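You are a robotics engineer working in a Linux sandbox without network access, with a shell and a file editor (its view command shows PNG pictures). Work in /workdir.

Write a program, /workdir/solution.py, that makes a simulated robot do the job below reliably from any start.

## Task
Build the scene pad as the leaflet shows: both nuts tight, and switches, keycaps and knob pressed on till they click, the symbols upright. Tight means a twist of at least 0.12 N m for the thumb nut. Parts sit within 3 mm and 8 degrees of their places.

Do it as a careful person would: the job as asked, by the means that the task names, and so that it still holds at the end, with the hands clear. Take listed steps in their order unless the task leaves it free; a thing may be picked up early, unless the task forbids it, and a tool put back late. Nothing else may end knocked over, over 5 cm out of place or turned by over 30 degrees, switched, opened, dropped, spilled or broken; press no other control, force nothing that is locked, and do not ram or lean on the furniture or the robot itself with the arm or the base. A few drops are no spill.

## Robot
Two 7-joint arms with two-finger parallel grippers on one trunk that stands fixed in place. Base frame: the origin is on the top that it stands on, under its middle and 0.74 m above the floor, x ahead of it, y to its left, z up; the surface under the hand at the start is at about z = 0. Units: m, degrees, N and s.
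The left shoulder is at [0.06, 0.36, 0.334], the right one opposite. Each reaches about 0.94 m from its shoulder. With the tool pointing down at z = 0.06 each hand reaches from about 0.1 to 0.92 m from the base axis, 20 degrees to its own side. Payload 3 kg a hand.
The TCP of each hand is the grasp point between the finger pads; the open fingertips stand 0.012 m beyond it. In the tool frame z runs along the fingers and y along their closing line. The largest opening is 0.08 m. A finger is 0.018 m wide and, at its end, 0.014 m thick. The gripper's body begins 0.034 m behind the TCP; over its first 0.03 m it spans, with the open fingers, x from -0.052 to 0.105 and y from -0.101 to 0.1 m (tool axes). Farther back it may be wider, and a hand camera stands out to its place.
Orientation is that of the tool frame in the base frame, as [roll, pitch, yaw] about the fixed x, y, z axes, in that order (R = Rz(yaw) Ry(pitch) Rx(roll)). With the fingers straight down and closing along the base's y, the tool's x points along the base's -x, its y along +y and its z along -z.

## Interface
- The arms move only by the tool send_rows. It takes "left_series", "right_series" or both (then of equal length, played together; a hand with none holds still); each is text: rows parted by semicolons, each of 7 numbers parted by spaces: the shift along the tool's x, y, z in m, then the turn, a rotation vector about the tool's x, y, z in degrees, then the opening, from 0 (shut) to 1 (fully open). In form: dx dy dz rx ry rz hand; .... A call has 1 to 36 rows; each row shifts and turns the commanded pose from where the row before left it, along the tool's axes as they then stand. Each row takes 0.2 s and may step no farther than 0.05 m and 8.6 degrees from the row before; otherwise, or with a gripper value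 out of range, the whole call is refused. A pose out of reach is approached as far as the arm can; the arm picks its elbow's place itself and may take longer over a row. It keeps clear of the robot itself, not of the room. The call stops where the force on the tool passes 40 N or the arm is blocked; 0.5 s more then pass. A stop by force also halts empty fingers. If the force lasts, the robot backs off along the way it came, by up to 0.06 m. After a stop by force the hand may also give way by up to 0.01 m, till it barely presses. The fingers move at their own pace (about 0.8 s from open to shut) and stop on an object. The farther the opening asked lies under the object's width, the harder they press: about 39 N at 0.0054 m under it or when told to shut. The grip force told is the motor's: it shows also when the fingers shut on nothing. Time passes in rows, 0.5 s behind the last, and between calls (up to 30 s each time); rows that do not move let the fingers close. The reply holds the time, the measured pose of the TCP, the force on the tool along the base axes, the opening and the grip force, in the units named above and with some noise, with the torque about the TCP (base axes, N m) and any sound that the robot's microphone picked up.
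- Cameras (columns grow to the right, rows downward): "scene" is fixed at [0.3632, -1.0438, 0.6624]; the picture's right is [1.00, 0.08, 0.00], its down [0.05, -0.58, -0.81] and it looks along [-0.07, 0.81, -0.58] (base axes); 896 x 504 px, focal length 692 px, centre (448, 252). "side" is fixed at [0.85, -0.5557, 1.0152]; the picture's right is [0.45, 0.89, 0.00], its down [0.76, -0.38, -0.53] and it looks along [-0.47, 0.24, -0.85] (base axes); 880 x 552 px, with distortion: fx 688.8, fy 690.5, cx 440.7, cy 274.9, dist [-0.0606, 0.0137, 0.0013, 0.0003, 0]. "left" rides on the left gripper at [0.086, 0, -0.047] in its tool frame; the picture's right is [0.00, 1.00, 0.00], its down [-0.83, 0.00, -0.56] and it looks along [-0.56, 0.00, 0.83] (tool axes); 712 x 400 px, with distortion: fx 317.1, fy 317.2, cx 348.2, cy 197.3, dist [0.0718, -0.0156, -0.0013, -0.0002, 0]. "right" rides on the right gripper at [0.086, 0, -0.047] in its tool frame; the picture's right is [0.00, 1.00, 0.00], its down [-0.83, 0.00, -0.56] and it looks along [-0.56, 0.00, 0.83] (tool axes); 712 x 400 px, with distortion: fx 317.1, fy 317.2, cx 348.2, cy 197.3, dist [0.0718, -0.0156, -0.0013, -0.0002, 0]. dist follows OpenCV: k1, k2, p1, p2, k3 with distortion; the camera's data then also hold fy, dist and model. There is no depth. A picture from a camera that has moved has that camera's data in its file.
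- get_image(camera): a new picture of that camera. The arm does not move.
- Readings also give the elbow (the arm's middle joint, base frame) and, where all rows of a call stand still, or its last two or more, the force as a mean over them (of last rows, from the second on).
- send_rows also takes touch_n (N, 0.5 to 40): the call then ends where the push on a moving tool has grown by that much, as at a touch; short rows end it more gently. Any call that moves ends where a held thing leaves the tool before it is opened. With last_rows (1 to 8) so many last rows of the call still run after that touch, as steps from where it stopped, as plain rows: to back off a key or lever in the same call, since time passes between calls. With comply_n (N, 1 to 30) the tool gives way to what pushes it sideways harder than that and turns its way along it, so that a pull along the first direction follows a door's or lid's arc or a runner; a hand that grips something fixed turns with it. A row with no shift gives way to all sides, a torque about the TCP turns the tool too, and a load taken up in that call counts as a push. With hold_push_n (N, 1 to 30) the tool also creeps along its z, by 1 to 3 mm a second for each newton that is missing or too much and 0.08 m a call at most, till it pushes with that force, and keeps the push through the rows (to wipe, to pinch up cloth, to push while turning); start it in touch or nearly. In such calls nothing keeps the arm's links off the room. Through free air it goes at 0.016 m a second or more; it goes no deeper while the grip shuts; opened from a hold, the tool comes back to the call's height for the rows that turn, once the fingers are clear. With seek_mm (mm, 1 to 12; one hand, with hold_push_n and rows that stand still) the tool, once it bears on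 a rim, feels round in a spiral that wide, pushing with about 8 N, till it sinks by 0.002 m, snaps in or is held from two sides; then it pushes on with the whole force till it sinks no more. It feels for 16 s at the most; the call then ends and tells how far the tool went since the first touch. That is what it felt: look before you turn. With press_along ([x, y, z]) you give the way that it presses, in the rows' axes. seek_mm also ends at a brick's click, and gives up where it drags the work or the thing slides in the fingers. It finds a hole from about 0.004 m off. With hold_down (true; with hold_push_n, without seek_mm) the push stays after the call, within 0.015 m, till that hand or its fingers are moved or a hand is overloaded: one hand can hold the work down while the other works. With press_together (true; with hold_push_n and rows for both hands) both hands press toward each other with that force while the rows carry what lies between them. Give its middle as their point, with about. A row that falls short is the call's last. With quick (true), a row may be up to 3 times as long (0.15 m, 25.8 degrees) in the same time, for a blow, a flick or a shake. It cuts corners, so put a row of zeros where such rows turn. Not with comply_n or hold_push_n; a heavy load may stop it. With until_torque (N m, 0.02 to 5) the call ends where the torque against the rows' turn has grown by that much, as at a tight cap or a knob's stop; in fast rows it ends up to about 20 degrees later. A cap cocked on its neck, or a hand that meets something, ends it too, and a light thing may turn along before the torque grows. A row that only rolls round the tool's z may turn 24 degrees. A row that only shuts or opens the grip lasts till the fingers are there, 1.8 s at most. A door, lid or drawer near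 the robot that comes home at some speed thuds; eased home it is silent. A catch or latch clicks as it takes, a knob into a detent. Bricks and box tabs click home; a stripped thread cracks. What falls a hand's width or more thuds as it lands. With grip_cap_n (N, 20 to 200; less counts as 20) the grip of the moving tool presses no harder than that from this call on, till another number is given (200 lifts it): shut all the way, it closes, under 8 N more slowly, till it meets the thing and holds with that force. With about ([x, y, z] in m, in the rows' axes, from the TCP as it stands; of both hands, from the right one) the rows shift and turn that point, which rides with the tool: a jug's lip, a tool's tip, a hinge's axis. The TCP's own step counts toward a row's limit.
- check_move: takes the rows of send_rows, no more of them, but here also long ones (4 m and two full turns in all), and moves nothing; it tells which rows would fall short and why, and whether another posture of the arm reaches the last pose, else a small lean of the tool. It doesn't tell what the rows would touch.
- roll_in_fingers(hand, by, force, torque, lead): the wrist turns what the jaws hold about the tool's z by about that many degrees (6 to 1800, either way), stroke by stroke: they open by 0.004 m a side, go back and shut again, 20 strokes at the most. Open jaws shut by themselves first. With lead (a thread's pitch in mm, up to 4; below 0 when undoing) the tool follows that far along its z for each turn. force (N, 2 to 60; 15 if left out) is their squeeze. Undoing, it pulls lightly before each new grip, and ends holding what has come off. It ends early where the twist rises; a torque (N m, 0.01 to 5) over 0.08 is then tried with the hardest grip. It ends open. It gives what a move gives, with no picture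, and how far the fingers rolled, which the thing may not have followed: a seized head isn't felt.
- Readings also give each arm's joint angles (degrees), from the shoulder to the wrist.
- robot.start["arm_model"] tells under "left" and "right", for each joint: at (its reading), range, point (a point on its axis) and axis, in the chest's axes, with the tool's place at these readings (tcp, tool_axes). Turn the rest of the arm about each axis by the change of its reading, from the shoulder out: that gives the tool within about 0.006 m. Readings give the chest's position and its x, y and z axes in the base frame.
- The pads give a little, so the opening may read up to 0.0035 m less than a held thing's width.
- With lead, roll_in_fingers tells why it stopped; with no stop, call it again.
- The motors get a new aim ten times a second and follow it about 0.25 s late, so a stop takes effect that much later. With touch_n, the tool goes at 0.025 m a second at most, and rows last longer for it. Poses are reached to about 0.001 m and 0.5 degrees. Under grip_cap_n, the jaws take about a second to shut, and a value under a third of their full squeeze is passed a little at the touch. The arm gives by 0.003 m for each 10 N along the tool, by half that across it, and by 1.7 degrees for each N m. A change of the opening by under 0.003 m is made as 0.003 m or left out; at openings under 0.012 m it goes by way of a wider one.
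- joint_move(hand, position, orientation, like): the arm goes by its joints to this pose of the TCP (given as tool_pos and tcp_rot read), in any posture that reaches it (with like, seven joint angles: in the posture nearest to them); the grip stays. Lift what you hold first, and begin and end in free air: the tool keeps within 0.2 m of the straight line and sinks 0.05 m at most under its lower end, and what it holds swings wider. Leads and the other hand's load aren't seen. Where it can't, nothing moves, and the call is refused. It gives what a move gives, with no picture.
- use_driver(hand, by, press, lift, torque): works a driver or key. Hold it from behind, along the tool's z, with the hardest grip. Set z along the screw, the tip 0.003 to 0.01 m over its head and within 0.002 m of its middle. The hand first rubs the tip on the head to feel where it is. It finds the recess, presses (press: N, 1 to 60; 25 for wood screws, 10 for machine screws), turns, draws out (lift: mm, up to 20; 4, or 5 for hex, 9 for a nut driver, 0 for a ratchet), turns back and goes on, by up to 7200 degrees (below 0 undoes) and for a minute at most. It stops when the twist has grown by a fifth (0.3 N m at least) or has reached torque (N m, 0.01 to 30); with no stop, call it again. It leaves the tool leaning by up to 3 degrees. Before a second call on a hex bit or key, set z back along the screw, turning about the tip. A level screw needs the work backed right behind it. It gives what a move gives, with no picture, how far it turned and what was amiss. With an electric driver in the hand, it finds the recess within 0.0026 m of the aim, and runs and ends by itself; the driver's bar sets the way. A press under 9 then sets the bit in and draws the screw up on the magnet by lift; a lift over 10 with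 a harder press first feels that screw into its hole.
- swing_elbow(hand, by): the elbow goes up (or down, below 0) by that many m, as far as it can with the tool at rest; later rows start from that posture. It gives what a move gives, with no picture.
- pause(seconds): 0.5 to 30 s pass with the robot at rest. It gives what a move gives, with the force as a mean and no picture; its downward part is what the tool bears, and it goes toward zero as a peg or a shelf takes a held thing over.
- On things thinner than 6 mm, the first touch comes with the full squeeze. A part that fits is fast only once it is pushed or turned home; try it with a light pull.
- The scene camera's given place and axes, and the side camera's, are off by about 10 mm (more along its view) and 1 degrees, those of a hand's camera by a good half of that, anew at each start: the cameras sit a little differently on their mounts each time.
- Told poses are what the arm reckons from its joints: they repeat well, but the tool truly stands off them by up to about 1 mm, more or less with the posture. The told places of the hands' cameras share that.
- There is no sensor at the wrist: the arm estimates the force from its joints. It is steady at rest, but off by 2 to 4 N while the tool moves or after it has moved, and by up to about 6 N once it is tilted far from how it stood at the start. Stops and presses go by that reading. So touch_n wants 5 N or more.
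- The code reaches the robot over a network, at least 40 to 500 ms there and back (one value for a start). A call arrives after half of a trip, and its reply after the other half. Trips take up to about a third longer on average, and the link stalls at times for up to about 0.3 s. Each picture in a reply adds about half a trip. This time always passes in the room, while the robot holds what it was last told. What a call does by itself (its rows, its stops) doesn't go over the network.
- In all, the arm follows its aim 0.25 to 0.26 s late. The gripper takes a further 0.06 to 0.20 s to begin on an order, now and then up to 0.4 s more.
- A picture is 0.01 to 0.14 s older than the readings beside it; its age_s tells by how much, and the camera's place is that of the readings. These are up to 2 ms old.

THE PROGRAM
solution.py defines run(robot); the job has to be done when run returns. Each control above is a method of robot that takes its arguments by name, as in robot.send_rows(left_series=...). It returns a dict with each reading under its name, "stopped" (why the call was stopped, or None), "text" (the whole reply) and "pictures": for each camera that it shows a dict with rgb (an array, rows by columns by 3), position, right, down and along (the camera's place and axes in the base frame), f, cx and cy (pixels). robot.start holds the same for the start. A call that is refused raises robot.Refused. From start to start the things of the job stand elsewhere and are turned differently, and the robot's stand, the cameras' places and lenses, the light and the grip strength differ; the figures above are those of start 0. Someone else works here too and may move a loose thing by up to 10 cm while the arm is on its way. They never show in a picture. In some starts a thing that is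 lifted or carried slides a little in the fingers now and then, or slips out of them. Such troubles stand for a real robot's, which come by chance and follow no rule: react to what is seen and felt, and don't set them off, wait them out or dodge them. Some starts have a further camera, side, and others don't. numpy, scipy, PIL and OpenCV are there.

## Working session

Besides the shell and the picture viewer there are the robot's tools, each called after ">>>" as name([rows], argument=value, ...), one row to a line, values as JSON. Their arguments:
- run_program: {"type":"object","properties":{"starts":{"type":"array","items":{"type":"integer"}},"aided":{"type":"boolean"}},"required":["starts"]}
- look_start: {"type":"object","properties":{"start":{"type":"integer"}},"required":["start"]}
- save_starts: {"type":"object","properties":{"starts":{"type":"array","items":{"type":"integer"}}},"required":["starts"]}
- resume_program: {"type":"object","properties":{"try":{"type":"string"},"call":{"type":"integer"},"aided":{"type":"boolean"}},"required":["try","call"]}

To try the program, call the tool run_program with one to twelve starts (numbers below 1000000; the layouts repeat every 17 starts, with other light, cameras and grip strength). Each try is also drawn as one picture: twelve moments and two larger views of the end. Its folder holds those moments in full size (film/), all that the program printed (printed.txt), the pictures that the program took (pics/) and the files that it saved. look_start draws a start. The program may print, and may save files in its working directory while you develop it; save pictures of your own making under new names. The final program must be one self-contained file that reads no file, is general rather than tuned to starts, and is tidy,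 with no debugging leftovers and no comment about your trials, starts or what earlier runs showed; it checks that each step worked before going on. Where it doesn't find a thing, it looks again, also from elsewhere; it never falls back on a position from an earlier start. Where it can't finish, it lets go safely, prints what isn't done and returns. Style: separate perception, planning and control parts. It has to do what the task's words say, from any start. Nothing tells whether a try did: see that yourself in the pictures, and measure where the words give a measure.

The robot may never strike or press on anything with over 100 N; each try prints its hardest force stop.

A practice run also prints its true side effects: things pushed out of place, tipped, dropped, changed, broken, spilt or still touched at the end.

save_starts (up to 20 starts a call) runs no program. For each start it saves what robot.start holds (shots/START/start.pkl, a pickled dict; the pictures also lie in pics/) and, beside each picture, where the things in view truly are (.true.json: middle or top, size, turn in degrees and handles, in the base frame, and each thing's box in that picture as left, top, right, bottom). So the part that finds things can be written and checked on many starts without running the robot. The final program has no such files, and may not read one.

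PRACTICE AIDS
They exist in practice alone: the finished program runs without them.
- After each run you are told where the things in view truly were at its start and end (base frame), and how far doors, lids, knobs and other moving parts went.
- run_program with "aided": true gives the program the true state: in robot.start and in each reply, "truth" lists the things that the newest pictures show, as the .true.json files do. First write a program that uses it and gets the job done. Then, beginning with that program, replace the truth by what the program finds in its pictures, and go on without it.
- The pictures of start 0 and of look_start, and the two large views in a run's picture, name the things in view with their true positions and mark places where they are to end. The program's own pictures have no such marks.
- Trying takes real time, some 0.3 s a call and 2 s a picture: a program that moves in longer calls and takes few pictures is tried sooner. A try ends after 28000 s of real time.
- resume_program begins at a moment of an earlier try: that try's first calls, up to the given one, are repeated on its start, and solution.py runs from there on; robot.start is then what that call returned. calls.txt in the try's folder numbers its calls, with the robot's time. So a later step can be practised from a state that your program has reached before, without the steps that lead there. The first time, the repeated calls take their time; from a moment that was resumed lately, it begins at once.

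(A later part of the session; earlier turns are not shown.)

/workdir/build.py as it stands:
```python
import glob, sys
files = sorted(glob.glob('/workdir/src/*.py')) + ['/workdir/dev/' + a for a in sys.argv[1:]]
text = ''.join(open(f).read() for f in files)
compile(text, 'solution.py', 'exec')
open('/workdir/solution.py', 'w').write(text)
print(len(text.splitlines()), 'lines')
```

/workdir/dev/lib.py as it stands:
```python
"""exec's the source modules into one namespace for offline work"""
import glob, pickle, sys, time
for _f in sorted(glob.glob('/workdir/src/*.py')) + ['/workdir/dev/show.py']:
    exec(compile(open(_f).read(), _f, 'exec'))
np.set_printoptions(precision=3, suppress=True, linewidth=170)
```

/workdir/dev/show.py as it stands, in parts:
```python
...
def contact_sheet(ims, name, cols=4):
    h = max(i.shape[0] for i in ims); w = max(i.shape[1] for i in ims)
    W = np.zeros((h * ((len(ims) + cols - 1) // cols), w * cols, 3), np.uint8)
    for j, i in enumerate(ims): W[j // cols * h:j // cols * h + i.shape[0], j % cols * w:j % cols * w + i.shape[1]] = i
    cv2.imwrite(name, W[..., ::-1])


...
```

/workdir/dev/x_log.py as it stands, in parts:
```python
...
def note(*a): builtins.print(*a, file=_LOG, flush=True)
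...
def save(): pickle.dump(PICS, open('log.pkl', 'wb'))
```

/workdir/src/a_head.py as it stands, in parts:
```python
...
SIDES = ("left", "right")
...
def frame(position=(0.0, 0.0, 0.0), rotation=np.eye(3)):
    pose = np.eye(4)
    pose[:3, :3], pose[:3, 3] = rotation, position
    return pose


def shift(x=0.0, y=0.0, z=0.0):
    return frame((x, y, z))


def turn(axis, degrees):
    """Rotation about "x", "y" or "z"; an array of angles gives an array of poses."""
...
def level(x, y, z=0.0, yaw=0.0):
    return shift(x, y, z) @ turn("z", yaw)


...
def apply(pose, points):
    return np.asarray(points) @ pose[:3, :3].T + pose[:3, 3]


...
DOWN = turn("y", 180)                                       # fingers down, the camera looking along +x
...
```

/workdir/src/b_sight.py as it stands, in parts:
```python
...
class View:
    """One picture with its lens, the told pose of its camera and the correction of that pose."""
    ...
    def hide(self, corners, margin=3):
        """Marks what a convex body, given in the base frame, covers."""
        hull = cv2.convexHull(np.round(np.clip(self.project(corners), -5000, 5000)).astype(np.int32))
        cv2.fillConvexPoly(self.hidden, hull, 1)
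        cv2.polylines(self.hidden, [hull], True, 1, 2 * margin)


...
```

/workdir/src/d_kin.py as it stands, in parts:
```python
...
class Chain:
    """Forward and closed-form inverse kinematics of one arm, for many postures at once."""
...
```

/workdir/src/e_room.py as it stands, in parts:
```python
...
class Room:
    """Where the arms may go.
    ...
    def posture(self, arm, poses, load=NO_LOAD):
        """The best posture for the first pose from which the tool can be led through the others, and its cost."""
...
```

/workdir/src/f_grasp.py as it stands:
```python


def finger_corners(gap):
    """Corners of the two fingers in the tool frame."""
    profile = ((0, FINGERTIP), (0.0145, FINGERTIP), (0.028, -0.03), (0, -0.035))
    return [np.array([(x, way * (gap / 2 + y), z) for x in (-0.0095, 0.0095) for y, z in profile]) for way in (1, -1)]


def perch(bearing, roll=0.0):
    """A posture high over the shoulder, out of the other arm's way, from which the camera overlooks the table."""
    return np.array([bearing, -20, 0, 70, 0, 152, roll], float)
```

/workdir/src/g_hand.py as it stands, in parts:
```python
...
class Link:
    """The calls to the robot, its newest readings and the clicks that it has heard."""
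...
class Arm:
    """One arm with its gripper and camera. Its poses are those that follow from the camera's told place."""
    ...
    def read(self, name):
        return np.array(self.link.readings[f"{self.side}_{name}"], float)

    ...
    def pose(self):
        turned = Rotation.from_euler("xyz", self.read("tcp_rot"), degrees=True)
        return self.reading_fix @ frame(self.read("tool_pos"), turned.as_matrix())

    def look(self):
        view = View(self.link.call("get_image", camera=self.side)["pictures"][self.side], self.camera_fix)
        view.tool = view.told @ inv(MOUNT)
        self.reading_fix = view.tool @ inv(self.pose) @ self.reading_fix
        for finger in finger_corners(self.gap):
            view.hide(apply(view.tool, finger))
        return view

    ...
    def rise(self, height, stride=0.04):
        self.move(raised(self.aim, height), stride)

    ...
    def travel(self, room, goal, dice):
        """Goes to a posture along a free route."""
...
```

```bash
cd /workdir; cat >> src/f_grasp.py <<'E'


MOUNT = frame((0.086, 0, -0.047), Rotation.from_euler("xyz", (-34.2, 0, 90), degrees=True).as_matrix())


def looking(point, yaw, lean, distance):
    """The tool pose from which the camera sees the point in its middle, leaning from the vertical toward the yaw."""
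    return level(*point, yaw) @ DOWN @ turn("y", 34.2 - lean) @ frame(rotation=MOUNT[:3, :3]) @ shift(z=-distance) @ inv(MOUNT)
E
sed -i '/^MOUNT = /d' src/g_hand.py
cat > dev/y1.py <<'E'

def run(robot):
    link = Link(robot); arms = [Arm(link, s) for s in SIDES]; room = Room(arms); dice = np.random.default_rng(0)
    try:
        for a in arms:
            a.rise(0.06)
        for a in sorted(arms, key=lambda a: -a.pose[0, 3]):
            a.travel(room, perch(47), dice)
        for a in arms: a.look()
        for a, points in zip(arms, ([(0.35, 0.25), (0.15, 0.12), (0.4, 0)], [(0.25, -0.48), (0.42, -0.3), (0.25, -0.1)])):
            for p in points:
                options = [room.posture(a, [looking((*p, 0), yaw, lean, 0.44)]) for yaw in range(0, 360, 45) for lean in (10, 25)]
                q, cost = min(options, key=lambda o: o[1]); note(p, cost)
                if q is not None: a.travel(room, q, dice); a.look()
            a.travel(room, perch(47), dice)
    except Setback as e: note('SETBACK', e)
    save()
E
python build.py show.py x_log.py y1.py
```

```text
839 lines
```

>>> run_program(starts=[0,1,2,4,6,8,9,10,11,12,13,15])

```text
start 0: the program ran to its end; ended at 35 s after 18 calls; force stops 0; side effects: none; picture: runs/023_start0/film.png
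truly, at the start (base frame, m): scene pad board middle [0.399, -0.084, 0.012], turned -39.0 degrees; switch plate middle [0.204, 0.007, 0.015], turned -23.0 degrees; thumb nut middle [0.428, -0.256, 0.006], turned 136.0 degrees; thumb nut middle [0.505, -0.188, 0.006], turned 92.0 degrees; key switch middle [0.317, -0.329, 0.008], turned -54.0 degrees; key switch middle [0.395, -0.42, 0.008], turned 49.0 degrees; key switch middle [0.464, -0.313, 0.008], turned 138.0 degrees; key switch middle [0.433, -0.211, 0.008], turned -68.0 degrees; key switch middle [0.258, -0.416, 0.008], turned 111.0 degrees; key switch middle [0.223, -0.282, 0.008], turned 42.0 degrees; record keycap middle [0.217, -0.465, 0.005], turned -7.0 degrees; play keycap middle [0.55, -0.365, 0.005], turned 21.0 degrees; pause keycap middle [0.492, -0.407, 0.005], turned -6.0 degrees; stop keycap middle [0.399, -0.285, 0.005], turned 77.0 degrees; plus keycap middle [0.347, -0.402, 0.005], turned 143.0 degrees; minus keycap middle [0.555, -0.211, 0.005], turned 10.0 degrees
truly, at the end (base frame, m): scene pad board middle [0.399, -0.084, 0.012], turned -39.0 degrees; switch plate middle [0.204, 0.007, 0.015], turned -23.0 degrees; thumb nut middle [0.428, -0.256, 0.006], turned 136.0 degrees; thumb nut middle [0.505, -0.188, 0.006], turned 92.0 degrees; key switch middle [0.317, -0.329, 0.008], turned -54.0 degrees; key switch middle [0.395, -0.42, 0.008], turned 49.0 degrees; key switch middle [0.464, -0.313, 0.008], turned 138.0 degrees; key switch middle [0.433, -0.211, 0.008], turned -68.0 degrees; key switch middle [0.258, -0.416, 0.008], turned 111.0 degrees; key switch middle [0.223, -0.282, 0.008], turned 42.0 degrees; record keycap middle [0.217, -0.465, 0.005], turned -7.0 degrees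; play keycap middle [0.55, -0.365, 0.005], turned 21.0 degrees; pause keycap middle [0.492, -0.407, 0.005], turned -6.0 degrees; stop keycap middle [0.399, -0.285, 0.005], turned 77.0 degrees; plus keycap middle [0.347, -0.402, 0.005], turned 143.0 degrees; minus keycap middle [0.555, -0.211, 0.005], turned 10.0 degrees

start 1: the program ran to its end; ended at 33 s after 18 calls; force stops 0; side effects: none; picture: runs/023_start1/film.png
truly, at the start (base frame, m): scene pad board middle [0.281, 0.378, 0.012], turned 52.0 degrees; switch plate middle [0.5, 0.301, 0.015], turned -134.0 degrees; thumb nut middle [0.325, 0.075, 0.006], turned -156.0 degrees; thumb nut middle [0.174, 0.118, 0.006], turned 171.0 degrees; key switch middle [0.375, 0.085, 0.008], turned 2.0 degrees; key switch middle [0.269, -0.013, 0.008], turned 82.0 degrees; key switch middle [0.112, 0.059, 0.008], turned -19.0 degrees; key switch middle [0.201, 0.23, 0.008], turned -178.0 degrees; record keycap middle [0.385, 0.286, 0.005], turned -98.0 degrees; play keycap middle [0.172, -0.02, 0.005], turned -25.0 degrees; pause keycap middle [0.144, -0.055, 0.005], turned -37.0 degrees; stop keycap middle [0.209, -0.055, 0.005], turned 101.0 degrees; plus keycap middle [0.398, 0.187, 0.005], turned 166.0 degrees; minus keycap middle [0.198, 0.303, 0.005], turned -107.0 degrees; volume knob middle [0.063, 0.052, 0.008], turned -125.0 degrees; leaflet middle [0.583, 0.047, 0.133], turned -143.0 degrees
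truly, at the end (base frame, m): scene pad board middle [0.281, 0.378, 0.012], turned 52.0 degrees; switch plate middle [0.5, 0.301, 0.015], turned -134.0 degrees; thumb nut middle [0.325, 0.075, 0.006], turned -156.0 degrees; thumb nut middle [0.174, 0.118, 0.006], turned 171.0 degrees; key switch middle [0.375, 0.085, 0.008], turned 2.0 degrees; key switch middle [0.269, -0.013, 0.008], turned 82.0 degrees; key switch middle [0.112, 0.059, 0.008], turned -19.0 degrees; key switch middle [0.374, -0.107, 0.008], turned -153.0 degrees; key switch middle [0.213, -0.16, 0.008], turned -15.0 degrees; key switch middle [0.201, 0.23, 0.008], turned -178.0 degrees; record keycap middle [0.385, 0.286, 0.005], turned -98.0 degrees; play keycap middle [0.172, -0.02, 0.005], turned -25.0 degrees; pause keycap middle [0.144, -0.055, 0.005], turned -37.0 degrees; stop keycap middle [0.209, -0.055, 0.005], turned 101.0 degrees; plus keycap middle [0.398, 0.187, 0.005], turned 166.0 degrees; minus keycap middle [0.198, 0.303, 0.005], turned -107.0 degrees

start 2: the program ran to its end; ended at 25 s after 14 calls; force stops 0; side effects: none; picture: runs/023_start2/film.png
truly, at the start (base frame, m): scene pad board middle [0.162, 0.097, 0.012], turned 126.0 degrees; switch plate middle [0.396, 0.053, 0.015], turned -97.0 degrees; thumb nut middle [0.361, -0.128, 0.006], turned 57.0 degrees; thumb nut middle [0.152, -0.181, 0.006], turned 160.0 degrees; key switch middle [0.055, -0.121, 0.008], turned 6.0 degrees; key switch middle [0.21, -0.261, 0.008], turned -79.0 degrees; key switch middle [0.423, -0.143, 0.008], turned -106.0 degrees; key switch middle [0.195, -0.162, 0.008], turned -18.0 degrees; key switch middle [0.266, -0.37, 0.008], turned -110.0 degrees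; key switch middle [0.204, -0.198, 0.008], turned -80.0 degrees; record keycap middle [0.153, -0.262, 0.005], turned 172.0 degrees; play keycap middle [0.324, -0.429, 0.005], turned 5.0 degrees; pause keycap middle [0.101, -0.117, 0.005], turned -40.0 degrees; stop keycap middle [0.409, -0.196, 0.005], turned -161.0 degrees; plus keycap middle [0.225, -0.484, 0.005], turned -136.0 degrees; minus keycap middle [0.333, -0.319, 0.005], turned 127.0 degrees
truly, at the end (base frame, m): scene pad board middle [0.162, 0.097, 0.012], turned 126.0 degrees; switch plate middle [0.396, 0.053, 0.015], turned -97.0 degrees; thumb nut middle [0.361, -0.128, 0.006], turned 57.0 degrees; thumb nut middle [0.152, -0.181, 0.006], turned 160.0 degrees; key switch middle [0.055, -0.121, 0.008], turned 6.0 degrees; key switch middle [0.21, -0.261, 0.008], turned -79.0 degrees; key switch middle [0.423, -0.143, 0.008], turned -106.0 degrees; key switch middle [0.195, -0.162, 0.008], turned -18.0 degrees; key switch middle [0.266, -0.37, 0.008], turned -110.0 degrees; key switch middle [0.204, -0.198, 0.008], turned -80.0 degrees; record keycap middle [0.153, -0.262, 0.005], turned 172.0 degrees; play keycap middle [0.324, -0.429, 0.005], turned 5.0 degrees; pause keycap middle [0.101, -0.117, 0.005], turned -40.0 degrees; stop keycap middle [0.409, -0.196, 0.005], turned -161.0 degrees; plus keycap middle [0.225, -0.484, 0.005], turned -136.0 degrees; minus keycap middle [0.333, -0.319, 0.005], turned 127.0 degrees

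start 4: the program ran to its end; ended at 29 s after 17 calls; force stops 0; side effects: none; picture: runs/023_start4/film.png
truly, at the start (base frame, m): scene pad board middle [0.292, 0.008, 0.022], turned -99.0 degrees; switch plate middle [0.382, -0.007, 0.015], turned -99.0 degrees; thumb nut middle [0.193, -0.426, 0.006], turned -6.0 degrees; thumb nut middle [0.431, -0.505, 0.006], turned 161.0 degrees; key switch middle [0.347, -0.313, 0.008], turned 127.0 degrees; key switch middle [0.32, -0.452, 0.008], turned 169.0 degrees; key switch middle [0.366, -0.275, 0.008], turned -6.0 degrees; key switch middle [0.292, -0.412, 0.008], turned 111.0 degrees; key switch middle [0.427, -0.449, 0.008], turned -61.0 degrees; key switch middle [0.122, -0.575, 0.008], turned -152.0 degrees; record keycap middle [0.239, -0.386, 0.005], turned -61.0 degrees; play keycap middle [0.377, -0.475, 0.005], turned -75.0 degrees; pause keycap middle [0.395, -0.167, 0.005], turned -96.0 degrees; stop keycap middle [0.369, -0.382, 0.005], turned -124.0 degrees; plus keycap middle [0.157, -0.202, 0.005], turned -101.0 degrees; minus keycap middle [0.293, -0.53, 0.005], turned 35.0 degrees
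truly, at the end (base frame, m): scene pad board middle [0.292, 0.008, 0.022], turned -99.0 degrees; switch plate middle [0.382, -0.007, 0.015], turned -99.0 degrees; thumb nut middle [0.193, -0.426, 0.006], turned -6.0 degrees; thumb nut middle [0.431, -0.505, 0.006], turned 161.0 degrees; key switch middle [0.347, -0.313, 0.008], turned 127.0 degrees; key switch middle [0.32, -0.452, 0.008], turned 169.0 degrees; key switch middle [0.366, -0.275, 0.008], turned -6.0 degrees; key switch middle [0.292, -0.412, 0.008], turned 111.0 degrees; key switch middle [0.427, -0.449, 0.008], turned -61.0 degrees; key switch middle [0.122, -0.575, 0.008], turned -152.0 degrees; record keycap middle [0.239, -0.386, 0.005], turned -61.0 degrees; play keycap middle [0.377, -0.475, 0.005], turned -75.0 degrees; pause keycap middle [0.395, -0.167, 0.005], turned -96.0 degrees; stop keycap middle [0.369, -0.382, 0.005], turned -124.0 degrees; plus keycap middle [0.157, -0.202, 0.005], turned -101.0 degrees; minus keycap middle [0.293, -0.53, 0.005], turned 35.0 degrees

start 6: the program ran to its end; ended at 34 s after 21 calls; force stops 0; side effects: none; picture: runs/023_start6/film.png
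truly, at the start (base frame, m): scene pad board middle [0.13, -0.166, 0.012], turned -98.0 degrees; switch plate middle [0.322, 0.006, 0.015], turned -92.0 degrees; thumb nut middle [0.347, -0.54, 0.006], turned -35.0 degrees; thumb nut middle [0.403, 0.05, 0.006], turned -98.0 degrees; key switch middle [0.094, -0.468, 0.008], turned 42.0 degrees; key switch middle [0.376, -0.432, 0.008], turned -113.0 degrees; key switch middle [0.306, -0.518, 0.008], turned -14.0 degrees; key switch middle [0.203, -0.414, 0.008], turned -42.0 degrees; key switch middle [0.402, -0.535, 0.008], turned -12.0 degrees; key switch middle [0.456, -0.507, 0.008], turned 111.0 degrees; record keycap middle [0.24, -0.543, 0.005], turned -154.0 degrees; play keycap middle [0.158, -0.588, 0.005], turned -101.0 degrees; pause keycap middle [0.331, -0.408, 0.005], turned 27.0 degrees; stop keycap middle [0.205, -0.148, 0.005], turned -59.0 degrees; plus keycap middle [0.186, -0.295, 0.005], turned 105.0 degrees; minus keycap middle [0.272, -0.418, 0.005], turned 103.0 degrees
truly, at the end (base frame, m): scene pad board middle [0.13, -0.166, 0.012], turned -98.0 degrees; switch plate middle [0.322, 0.006, 0.015], turned -92.0 degrees; thumb nut middle [0.347, -0.54, 0.006], turned -35.0 degrees; thumb nut middle [0.403, 0.05, 0.006], turned -98.0 degrees; key switch middle [0.094, -0.468, 0.008], turned 42.0 degrees; key switch middle [0.376, -0.432, 0.008], turned -113.0 degrees; key switch middle [0.306, -0.518, 0.008], turned -14.0 degrees; key switch middle [0.203, -0.414, 0.008], turned -42.0 degrees; key switch middle [0.402, -0.535, 0.008], turned -12.0 degrees; key switch middle [0.456, -0.507, 0.008], turned 111.0 degrees; record keycap middle [0.24, -0.543, 0.005], turned -154.0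 degrees; play keycap middle [0.158, -0.588, 0.005], turned -101.0 degrees; pause keycap middle [0.331, -0.408, 0.005], turned 27.0 degrees; stop keycap middle [0.205, -0.148, 0.005], turned -59.0 degrees; plus keycap middle [0.186, -0.295, 0.005], turned 105.0 degrees; minus keycap middle [0.272, -0.418, 0.005], turned 103.0 degrees

start 8: the program ran to its end; ended at 44 s after 22 calls; force stops 0; side effects: none; picture: runs/023_start8/film.png
truly, at the start (base frame, m): scene pad board middle [0.202, 0.273, 0.012], turned -151.0 degrees; switch plate middle [0.5, 0.325, 0.015], turned -102.0 degrees; thumb nut middle [0.284, 0.318, 0.006], turned 59.0 degrees; thumb nut middle [0.178, 0.069, 0.006], turned -123.0 degrees; key switch middle [0.117, 0.013, 0.008], turned -58.0 degrees; key switch middle [0.12, 0.063, 0.008], turned 178.0 degrees; key switch middle [0.256, -0.072, 0.008], turned 169.0 degrees; key switch middle [0.357, 0.104, 0.008], turned 116.0 degrees; key switch middle [0.228, 0.03, 0.008], turned -44.0 degrees; key switch middle [0.072, 0.078, 0.008], turned 100.0 degrees; record keycap middle [0.44, 0.168, 0.005], turned 4.0 degrees; play keycap middle [-0.031, 0.104, 0.005], turned -67.0 degrees; pause keycap middle [0.129, -0.065, 0.005], turned -140.0 degrees; stop keycap middle [0.286, 0.041, 0.005], turned 87.0 degrees; plus keycap middle [0.469, 0.126, 0.005], turned -127.0 degrees; minus keycap middle [0.158, 0.129, 0.005], turned 101.0 degrees
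truly, at the end (base frame, m): scene pad board middle [0.202, 0.273, 0.012], turned -151.0 degrees; switch plate middle [0.5, 0.325, 0.015], turned -102.0 degrees; thumb nut middle [0.284, 0.318, 0.006], turned 59.0 degrees; thumb nut middle [0.178, 0.069, 0.006], turned -123.0 degrees; key switch middle [0.117, 0.013, 0.008], turned -58.0 degrees; key switch middle [0.12, 0.063, 0.008], turned 178.0 degrees; key switch middle [0.256, -0.072, 0.008], turned 169.0 degrees; key switch middle [0.357, 0.104, 0.008], turned 116.0 degrees; key switch middle [0.228, 0.03, 0.008], turned -44.0 degrees; key switch middle [0.072, 0.078, 0.008], turned 100.0 degrees; record keycap middle [0.44, 0.168, 0.005], turned 4.0 degrees; play keycap middle [-0.031, 0.104, 0.005], turned -67.0 degrees; pause keycap middle [0.129, -0.065, 0.005], turned -140.0 degrees; stop keycap middle [0.286, 0.041, 0.005], turned 87.0 degrees; plus keycap middle [0.469, 0.126, 0.005], turned -127.0 degrees; minus keycap middle [0.158, 0.129, 0.005], turned 101.0 degrees

start 9: the program ran to its end; ended at 33 s after 18 calls; force stops 0; side effects: none; picture: runs/023_start9/film.png
truly, at the start (base frame, m): scene pad board middle [0.07, 0.146, 0.012], turned 97.0 degrees; switch plate middle [0.363, 0.225, 0.015], turned -72.0 degrees; thumb nut middle [0.256, -0.164, 0.006], turned -44.0 degrees; thumb nut middle [0.165, -0.189, 0.006], turned -163.0 degrees; key switch middle [0.057, -0.205, 0.008], turned -146.0 degrees; key switch middle [0.371, -0.14, 0.008], turned 27.0 degrees; key switch middle [0.131, -0.264, 0.008], turned -165.0 degrees; key switch middle [0.373, -0.102, 0.008], turned -18.0 degrees; record keycap middle [0.114, -0.041, 0.005], turned -157.0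 degrees; play keycap middle [0.399, -0.204, 0.005], turned -105.0 degrees; pause keycap middle [0.268, -0.24, 0.005], turned -145.0 degrees; stop keycap middle [0.143, -0.001, 0.005], turned 0.0 degrees; plus keycap middle [0.087, -0.082, 0.005], turned 142.0 degrees; volume knob middle [0.154, -0.074, 0.008], turned 25.0 degrees; leaflet middle [0.557, -0.018, 0.133], turned -83.0 degrees; parts rest middle [0.319, 0.211, 0.006], turned -72.0 degrees
truly, at the end (base frame, m): scene pad board middle [0.07, 0.146, 0.012], turned 97.0 degrees; switch plate middle [0.363, 0.225, 0.015], turned -72.0 degrees; thumb nut middle [0.256, -0.164, 0.006], turned -44.0 degrees; thumb nut middle [0.165, -0.189, 0.006], turned -163.0 degrees; key switch middle [0.057, -0.205, 0.008], turned -146.0 degrees; key switch middle [0.301, -0.175, 0.008], turned 133.0 degrees; key switch middle [0.371, -0.14, 0.008], turned 27.0 degrees; key switch middle [0.131, -0.264, 0.008], turned -165.0 degrees; key switch middle [0.373, -0.102, 0.008], turned -18.0 degrees; key switch middle [0.368, 0.063, 0.008], turned 97.0 degrees; record keycap middle [0.114, -0.041, 0.005], turned -157.0 degrees; play keycap middle [0.399, -0.204, 0.005], turned -105.0 degrees; pause keycap middle [0.268, -0.24, 0.005], turned -145.0 degrees; stop keycap middle [0.143, -0.001, 0.005], turned 0.0 degrees; plus keycap middle [0.087, -0.082, 0.005], turned 142.0 degrees; minus keycap middle [0.251, -0.401, 0.005], turned 71.0 degrees

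start 10: the program ran to its end; ended at 33 s after 18 calls; force stops 0; side effects: none; picture: runs/023_start10/film.png
truly, at the start (base frame, m): scene pad board middle [0.194, 0.253, 0.016], turned 168.0 degrees; switch plate middle [0.323, 0.208, 0.015], turned -116.0 degrees; thumb nut middle [0.332, 0.069, 0.006], turned 174.0 degrees; thumb nut middle [0.027, -0.161, 0.006], turned -148.0 degrees; key switch middle [0.071, -0.169, 0.008], turned 129.0 degrees; key switch middle [0.131, -0.271, 0.008], turned -152.0 degrees; key switch middle [0.348, -0.305, 0.008], turned 162.0 degrees; key switch middle [0.048, 0.073, 0.008], turned -149.0 degrees; key switch middle [0.362, -0.37, 0.008], turned 118.0 degrees; key switch middle [0.4, 0.072, 0.008], turned -132.0 degrees; record keycap middle [0.211, -0.198, 0.005], turned -107.0 degrees; play keycap middle [0.117, 0.054, 0.005], turned 167.0 degrees; pause keycap middle [0.238, -0.371, 0.005], turned 57.0 degrees; stop keycap middle [0.131, -0.022, 0.005], turned 87.0 degrees; plus keycap middle [0.179, -0.148, 0.005], turned 171.0 degrees; minus keycap middle [0.169, -0.216, 0.005], turned 39.0 degrees
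truly, at the end (base frame, m): scene pad board middle [0.194, 0.253, 0.016], turned 168.0 degrees; switch plate middle [0.323, 0.208, 0.015], turned -116.0 degrees; thumb nut middle [0.332, 0.069, 0.006], turned 174.0 degrees; thumb nut middle [0.027, -0.161, 0.006], turned -148.0 degrees; key switch middle [0.071, -0.169, 0.008], turned 129.0 degrees; key switch middle [0.131, -0.271, 0.008], turned -152.0 degrees; key switch middle [0.348, -0.305, 0.008], turned 162.0 degrees; key switch middle [0.048, 0.073, 0.008], turned -149.0 degrees; key switch middle [0.362, -0.37, 0.008], turned 118.0 degrees; key switch middle [0.4, 0.072, 0.008], turned -132.0 degrees; record keycap middle [0.211, -0.198, 0.005], turned -107.0 degrees; play keycap middle [0.117, 0.054, 0.005], turned 167.0 degrees; pause keycap middle [0.238, -0.371, 0.005], turned 57.0 degrees; stop keycap middle [0.131, -0.022, 0.005], turned 87.0 degrees; plus keycap middle [0.179, -0.148, 0.005], turned 171.0 degrees; minus keycap middle [0.169, -0.216, 0.005], turned 39.0 degrees

start 11: the program ran to its end; ended at 33 s after 18 calls; force stops 0; side effects: none; picture: runs/023_start11/film.png
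truly, at the start (base frame, m): scene pad board middle [0.078, -0.175, 0.012], turned 69.0 degrees; switch plate middle [0.21, 0.054, 0.015], turned -30.0 degrees; thumb nut middle [0.207, -0.124, 0.006], turned 117.0 degrees; thumb nut middle [0.258, -0.46, 0.006], turned 159.0 degrees; key switch middle [0.248, -0.263, 0.008], turned 161.0 degrees; key switch middle [0.373, -0.375, 0.008], turned -39.0 degrees; key switch middle [0.458, -0.472, 0.008], turned -137.0 degrees; key switch middle [0.315, -0.355, 0.008], turned -150.0 degrees; key switch middle [0.276, -0.288, 0.008], turned 10.0 degrees; key switch middle [0.544, -0.282, 0.008], turned -59.0 degrees; record keycap middle [0.409, -0.477, 0.005], turned 32.0 degrees; play keycap middle [0.391, -0.175, 0.005], turned 51.0 degrees; pause keycap middle [0.491, -0.408, 0.005], turned -59.0 degrees; stop keycap middle [0.496, -0.175, 0.005], turned -124.0 degrees; plus keycap middle [0.481, -0.245, 0.005], turned 82.0 degrees; minus keycap middle [0.188, -0.217, 0.005], turned -180.0 degrees
truly, at the end (base frame, m): scene pad board middle [0.078, -0.175, 0.012], turned 69.0 degrees; switch plate middle [0.21, 0.054, 0.015], turned -30.0 degrees; thumb nut middle [0.207, -0.124, 0.006], turned 117.0 degrees; thumb nut middle [0.258, -0.46, 0.006], turned 159.0 degrees; key switch middle [0.248, -0.263, 0.008], turned 161.0 degrees; key switch middle [0.373, -0.375, 0.008], turned -39.0 degrees; key switch middle [0.458, -0.472, 0.008], turned -137.0 degrees; key switch middle [0.315, -0.355, 0.008], turned -150.0 degrees; key switch middle [0.276, -0.288, 0.008], turned 10.0 degrees; key switch middle [0.544, -0.282, 0.008], turned -59.0 degrees; record keycap middle [0.409, -0.477, 0.005], turned 32.0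 degrees; play keycap middle [0.391, -0.175, 0.005], turned 51.0 degrees; pause keycap middle [0.491, -0.408, 0.005], turned -59.0 degrees; stop keycap middle [0.496, -0.175, 0.005], turned -124.0 degrees; plus keycap middle [0.481, -0.245, 0.005], turned 82.0 degrees; minus keycap middle [0.188, -0.217, 0.005], turned -180.0 degrees

start 12: the program ran to its end; ended at 35 s after 20 calls; force stops 0; side effects: none; picture: runs/023_start12/film.png
truly, at the start (base frame, m): scene pad board middle [0.066, 0.212, 0.012], turned -153.0 degrees; switch plate middle [0.286, 0.228, 0.015], turned -88.0 degrees; thumb nut middle [0.259, -0.267, 0.006], turned 157.0 degrees; thumb nut middle [0.204, -0.306, 0.006], turned 109.0 degrees; key switch middle [0.083, -0.083, 0.008], turned 100.0 degrees; key switch middle [0.123, -0.062, 0.008], turned -73.0 degrees; key switch middle [0.065, 0.052, 0.008], turned 24.0 degrees; key switch middle [0.322, -0.198, 0.008], turned -61.0 degrees; key switch middle [0.253, -0.178, 0.008], turned -29.0 degrees; key switch middle [0.038, -0.199, 0.008], turned -11.0 degrees; record keycap middle [0.267, -0.224, 0.005], turned -87.0 degrees; play keycap middle [0.321, -0.041, 0.005], turned 93.0 degrees; pause keycap middle [0.247, -0.36, 0.005], turned -7.0 degrees; stop keycap middle [0.267, -0.131, 0.005], turned 14.0 degrees; plus keycap middle [0.361, -0.229, 0.005], turned 42.0 degrees; minus keycap middle [0.313, -0.321, 0.005], turned -115.0 degrees
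truly, at the end (base frame, m): scene pad board middle [0.066, 0.212, 0.012], turned -153.0 degrees; switch plate middle [0.286, 0.228, 0.015], turned -88.0 degrees; thumb nut middle [0.259, -0.267, 0.006], turned 157.0 degrees; thumb nut middle [0.204, -0.306, 0.006], turned 109.0 degrees; key switch middle [0.083, -0.083, 0.008], turned 100.0 degrees; key switch middle [0.123, -0.062, 0.008], turned -73.0 degrees; key switch middle [0.065, 0.052, 0.008], turned 24.0 degrees; key switch middle [0.322, -0.198, 0.008], turned -61.0 degrees; key switch middle [0.253, -0.178, 0.008], turned -29.0 degrees; key switch middle [0.038, -0.199, 0.008], turned -11.0 degrees; record keycap middle [0.267, -0.224, 0.005], turned -87.0 degrees; play keycap middle [0.321, -0.041, 0.005], turned 93.0 degrees; pause keycap middle [0.247, -0.36, 0.005], turned -7.0 degrees; stop keycap middle [0.267, -0.131, 0.005], turned 14.0 degrees; plus keycap middle [0.361, -0.229, 0.005], turned 42.0 degrees; minus keycap middle [0.313, -0.321, 0.005], turned -115.0 degrees

start 13: the program ran to its end; ended at 39 s after 20 calls; force stops 0; side effects: none; picture: runs/023_start13/film.png
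truly, at the start (base frame, m): scene pad board middle [0.11, -0.182, 0.012], turned -2.0 degrees; switch plate middle [0.422, -0.027, 0.015], turned -78.0 degrees; thumb nut middle [0.229, -0.507, 0.006], turned -152.0 degrees; thumb nut middle [0.174, -0.014, 0.006], turned 46.0 degrees; key switch middle [0.185, -0.475, 0.008], turned -19.0 degrees; key switch middle [0.295, -0.446, 0.008], turned -136.0 degrees; key switch middle [0.111, -0.593, 0.008], turned -4.0 degrees; key switch middle [0.319, -0.557, 0.008], turned -91.0 degrees; key switch middle [0.238, -0.378, 0.008], turned 152.0 degrees; key switch middle [0.349, -0.253, 0.008], turned 74.0 degrees; record keycap middle [0.397, -0.329, 0.005], turned -166.0 degrees; play keycap middle [0.232, -0.122, 0.005], turned -113.0 degrees; pause keycap middle [0.208, -0.259, 0.005], turned -162.0 degrees; stop keycap middle [0.435, -0.19, 0.005], turned 55.0 degrees; plus keycap middle [0.345, -0.445, 0.005], turned 11.0 degrees; minus keycap middle [0.413, -0.26, 0.005], turned 78.0 degrees
truly, at the end (base frame, m): scene pad board middle [0.11, -0.182, 0.012], turned -2.0 degrees; switch plate middle [0.422, -0.027, 0.015], turned -78.0 degrees; thumb nut middle [0.229, -0.507, 0.006], turned -152.0 degrees; thumb nut middle [0.174, -0.014, 0.006], turned 46.0 degrees; key switch middle [0.185, -0.475, 0.008], turned -19.0 degrees; key switch middle [0.295, -0.446, 0.008], turned -136.0 degrees; key switch middle [0.111, -0.593, 0.008], turned -4.0 degrees; key switch middle [0.319, -0.557, 0.008], turned -91.0 degrees; key switch middle [0.238, -0.378, 0.008], turned 152.0 degrees; key switch middle [0.349, -0.253, 0.008], turned 74.0 degrees; record keycap middle [0.397, -0.329, 0.005], turned -166.0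 degrees; play keycap middle [0.232, -0.122, 0.005], turned -113.0 degrees; pause keycap middle [0.208, -0.259, 0.005], turned -162.0 degrees; stop keycap middle [0.435, -0.19, 0.005], turned 55.0 degrees; plus keycap middle [0.345, -0.445, 0.005], turned 11.0 degrees; minus keycap middle [0.413, -0.26, 0.005], turned 78.0 degrees

start 15: the program ran to its end; ended at 31 s after 19 calls; force stops 0; side effects: none; picture: runs/023_start15/film.png
truly, at the start (base frame, m): scene pad board middle [0.316, 0.431, 0.017], turned -166.0 degrees; switch plate middle [0.458, 0.341, 0.015], turned -166.0 degrees; thumb nut middle [0.06, 0.235, 0.006], turned 98.0 degrees; thumb nut middle [0.129, 0.151, 0.006], turned -57.0 degrees; key switch middle [0.305, -0.093, 0.008], turned 131.0 degrees; key switch middle [0.082, 0.1, 0.008], turned -129.0 degrees; key switch middle [0.264, -0.118, 0.008], turned -96.0 degrees; key switch middle [0.18, 0.025, 0.008], turned -58.0 degrees; key switch middle [0.425, 0.193, 0.008], turned 131.0 degrees; key switch middle [0.224, 0.244, 0.008], turned 162.0 degrees; record keycap middle [0.146, -0.037, 0.005], turned 165.0 degrees; play keycap middle [0.02, 0.111, 0.005], turned 145.0 degrees; pause keycap middle [0.393, 0.125, 0.005], turned 86.0 degrees; stop keycap middle [0.231, 0.318, 0.005], turned -21.0 degrees; plus keycap middle [0.128, 0.081, 0.005], turned -15.0 degrees; minus keycap middle [0.097, 0.007, 0.005], turned -151.0 degrees
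truly, at the end (base frame, m): scene pad board middle [0.316, 0.431, 0.017], turned -166.0 degrees; switch plate middle [0.458, 0.341, 0.015], turned -166.0 degrees; thumb nut middle [0.06, 0.235, 0.006], turned 98.0 degrees; thumb nut middle [0.129, 0.151, 0.006], turned -57.0 degrees; key switch middle [0.305, -0.093, 0.008], turned 131.0 degrees; key switch middle [0.082, 0.1, 0.008], turned -129.0 degrees; key switch middle [0.264, -0.118, 0.008], turned -96.0 degrees; key switch middle [0.18, 0.025, 0.008], turned -58.0 degrees; key switch middle [0.425, 0.193, 0.008], turned 131.0 degrees; key switch middle [0.224, 0.244, 0.008], turned 162.0 degrees; record keycap middle [0.146, -0.037, 0.005], turned 165.0 degrees; play keycap middle [0.02, 0.111, 0.005], turned 145.0 degrees; pause keycap middle [0.393, 0.125, 0.005], turned 86.0 degrees; stop keycap middle [0.231, 0.318, 0.005], turned -21.0 degrees; plus keycap middle [0.128, 0.081, 0.005], turned -15.0 degrees; minus keycap middle [0.097, 0.007, 0.005], turned -151.0 degrees
```

```bash
cd /workdir; grep -h "REFUSED\|SETBACK\|stopped" runs/023*/log.txt | cut -c1-250; cut -c1-200 runs/023_start6/log.txt
```

```text
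   #1 1.2 l 3 rows  [594.5, -95.3, 383.1] [-180.0, 0.0, -179.9] q [38, 28, 4, 72, -2, 80, 41]  F [0.8, -0.8, -1.6] gap 80.0 
   #2 2.5 r 3 rows  [69.0, -779.7, 330.3] [180.0, 0.0, 180.0] q [-86, -22, -2, 142, -1, 60, -88]  F [0.1, -2.5, -0.3] gap 80.0 
   #3 5.2 l joint  [205.7, 203.4, 744.6] [-179.9, -21.8, 132.8] q [46, -20, 1, 70, 0, 152, -1]  dq [-1, 0, 1, 0, 0, 0, -1] F [-1.3, -0.7, -3.1] gap 80.0 
   #4 7.8 r joint  [91.5, -720.4, 590.5] [161.1, 9.1, 143.0] q [-48, -31, -32, 106, 5, 106, -39]  dq [1, 0, -1, 0, 0, 0, 0] F [1.6, -2.6, -2.1] gap 80.0 
   #5 9.7 r joint  [272.7, -479.9, 679.4] [161.2, -4.5, -176.8] q [-12, -33, -15, 94, 8, 130, -22]  dq [1, 0, 0, 0, 0, 0, 1] F [-0.5, -1.7, -2.5] gap 80.0 
   #6 11.5 r joint  [149.2, -274.6, 736.9] [169.1, -19.9, -138.3] q [24, -35, 1, 83, 12, 154, -5]  dq [0, 0, 0, 0, 0, 0, 0] F [-0.6, -1.1, -1.8] gap 80.0 
   #7 13.0 r joint  [206.9, -202.9, 744.4] [180.0, -22.2, -133.0] q [47, -20, 0, 70, 0, 152, 0]  dq [0, 0, 0, 0, 0, 0, 0] F [-0.5, -2.7, -1.5] gap 80.0 
   #8 picture 0
   #9 picture 1
(0.35, 0.25) inf
(0.15, 0.12) inf
(0.4, 0) 7.053594695427797
   #10 16.6 l joint  [323.4, 76.8, 338.6] [179.8, -9.3, 134.9] q [43, -23, 4, 140, 2, 72, 0]  dq [-2, 0, 1, 0, 0, 0, 0] F [-1.1, 0.2, -0.9] gap 80.0 
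   #11 picture 2
   #12 19.6 l joint  [206.5, 202.7, 744.2] [180.0, -21.8, 132.9] q [45, -20, 1, 70, 0, 152, -1]  dq [-2, 0, 1, 0, 0, 0, -1] F [2.4, -2.2, -0.9] gap 80.0 
(0.25, -0.48) 17.321061815962246
   #13 22.6 r joint  [304.5, -331.2, 449.2] [-174.4, -28.5, 136.7] q [-22, -41, 12, 136, 17, 112, 30]  dq [1, 0, -1, 0, 0, 0, 0] F [-0.6, -2.2, -1.1] gap 80.0 
   #14 24.4 r joint  [250.0, -463.0, 355.2] [180.0, -24.4, 90.0] q [-53, -55, 7, 158, 21, 96, 38]  dq [2, 0, -1, 0, -1, 0, 1] F [-1.1, -2.8, -1.5] gap 80.0 
   #15 picture 3
(0.42, -0.3) 7.151293485031948
   #16 26.6 r joint  [340.8, -337.1, 339.4] [-173.4, -26.1, 101.3] q [-19, -40, 8, 153, 25, 86, 57]  dq [0, 0, 0, 0, 0, 0, 0] F [-0.6, -3.6, -0.1] gap 80.0 
   #17 27.9 r joint  [419.8, -282.6, 355.4] [-179.7, -24.4, 90.1] q [-1, -34, 2, 149, 28, 67, 79]  dq [0, 0, 0, 0, 0, 0, 0] F [-1.0, -2.5, -2.9] gap 80.0 
   #18 picture 4
(0.25, -0.1) 5.493067637025407
   #19 30.3 r joint  [232.6, -100.1, 355.1] [179.9, -24.2, -179.9] q [43, -33, 2, 146, 18, 85, 40]  dq [1, 0, -1, 0, 0, 0, 0] F [-0.2, -1.2, 0.1] gap 80.0 
   #20 picture 5
   #21 33.5 r joint  [206.4, -203.5, 744.1] [179.8, -22.0, -133.0] q [49, -20, -1, 70, 0, 152, 1]  dq [2, 0, -1, 0, 0, 0, 1] F [-0.7, 0.6, -0.4] gap 80.0 
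```

```bash
cd /workdir; cat >> dev/lib.py <<'E'
def load(run):
    out = []
    for l in pickle.load(open(f'/workdir/runs/{run}/log.pkl', 'rb')):
        pic = dict(l['pic'])
        if pic['rgb'].ndim < 3: pic['rgb'] = cv2.imdecode(pic['rgb'], 1)
        v = View(pic, l['fix']); v.tool = v.told @ inv(MOUNT); v.info = l; v.side = l.get('side') or l.get('hand')
        for finger in finger_corners(l['gap']): v.hide(apply(v.tool, finger))
        if 'readings' in l:
            class A: pass
            v.arms = []
            for s in SIDES:
                a = A(); a.side = s; a.chain = Chain(s, RANGES); a.q = np.array(l['readings'][s + '_joint angles']); v.arms.append(a)
        out.append(v)
    return out
RANGES = [[-164, 164], [-99, 99], [-164, 164], [6, 174], [-164, 164], [-33, 179], [-209, 119]]
E
python - <<'E'
exec(open('/workdir/dev/lib.py').read())
ims=[]
for s in (0,1,4,9,12,13):
    V=load(f'023_start{s}')
    ims+=[V[0].rgb.astype(np.uint8),V[1].rgb.astype(np.uint8)]
contact_sheet(ims,'tmp/a.png',3)
E
```

```text
(no output)
```

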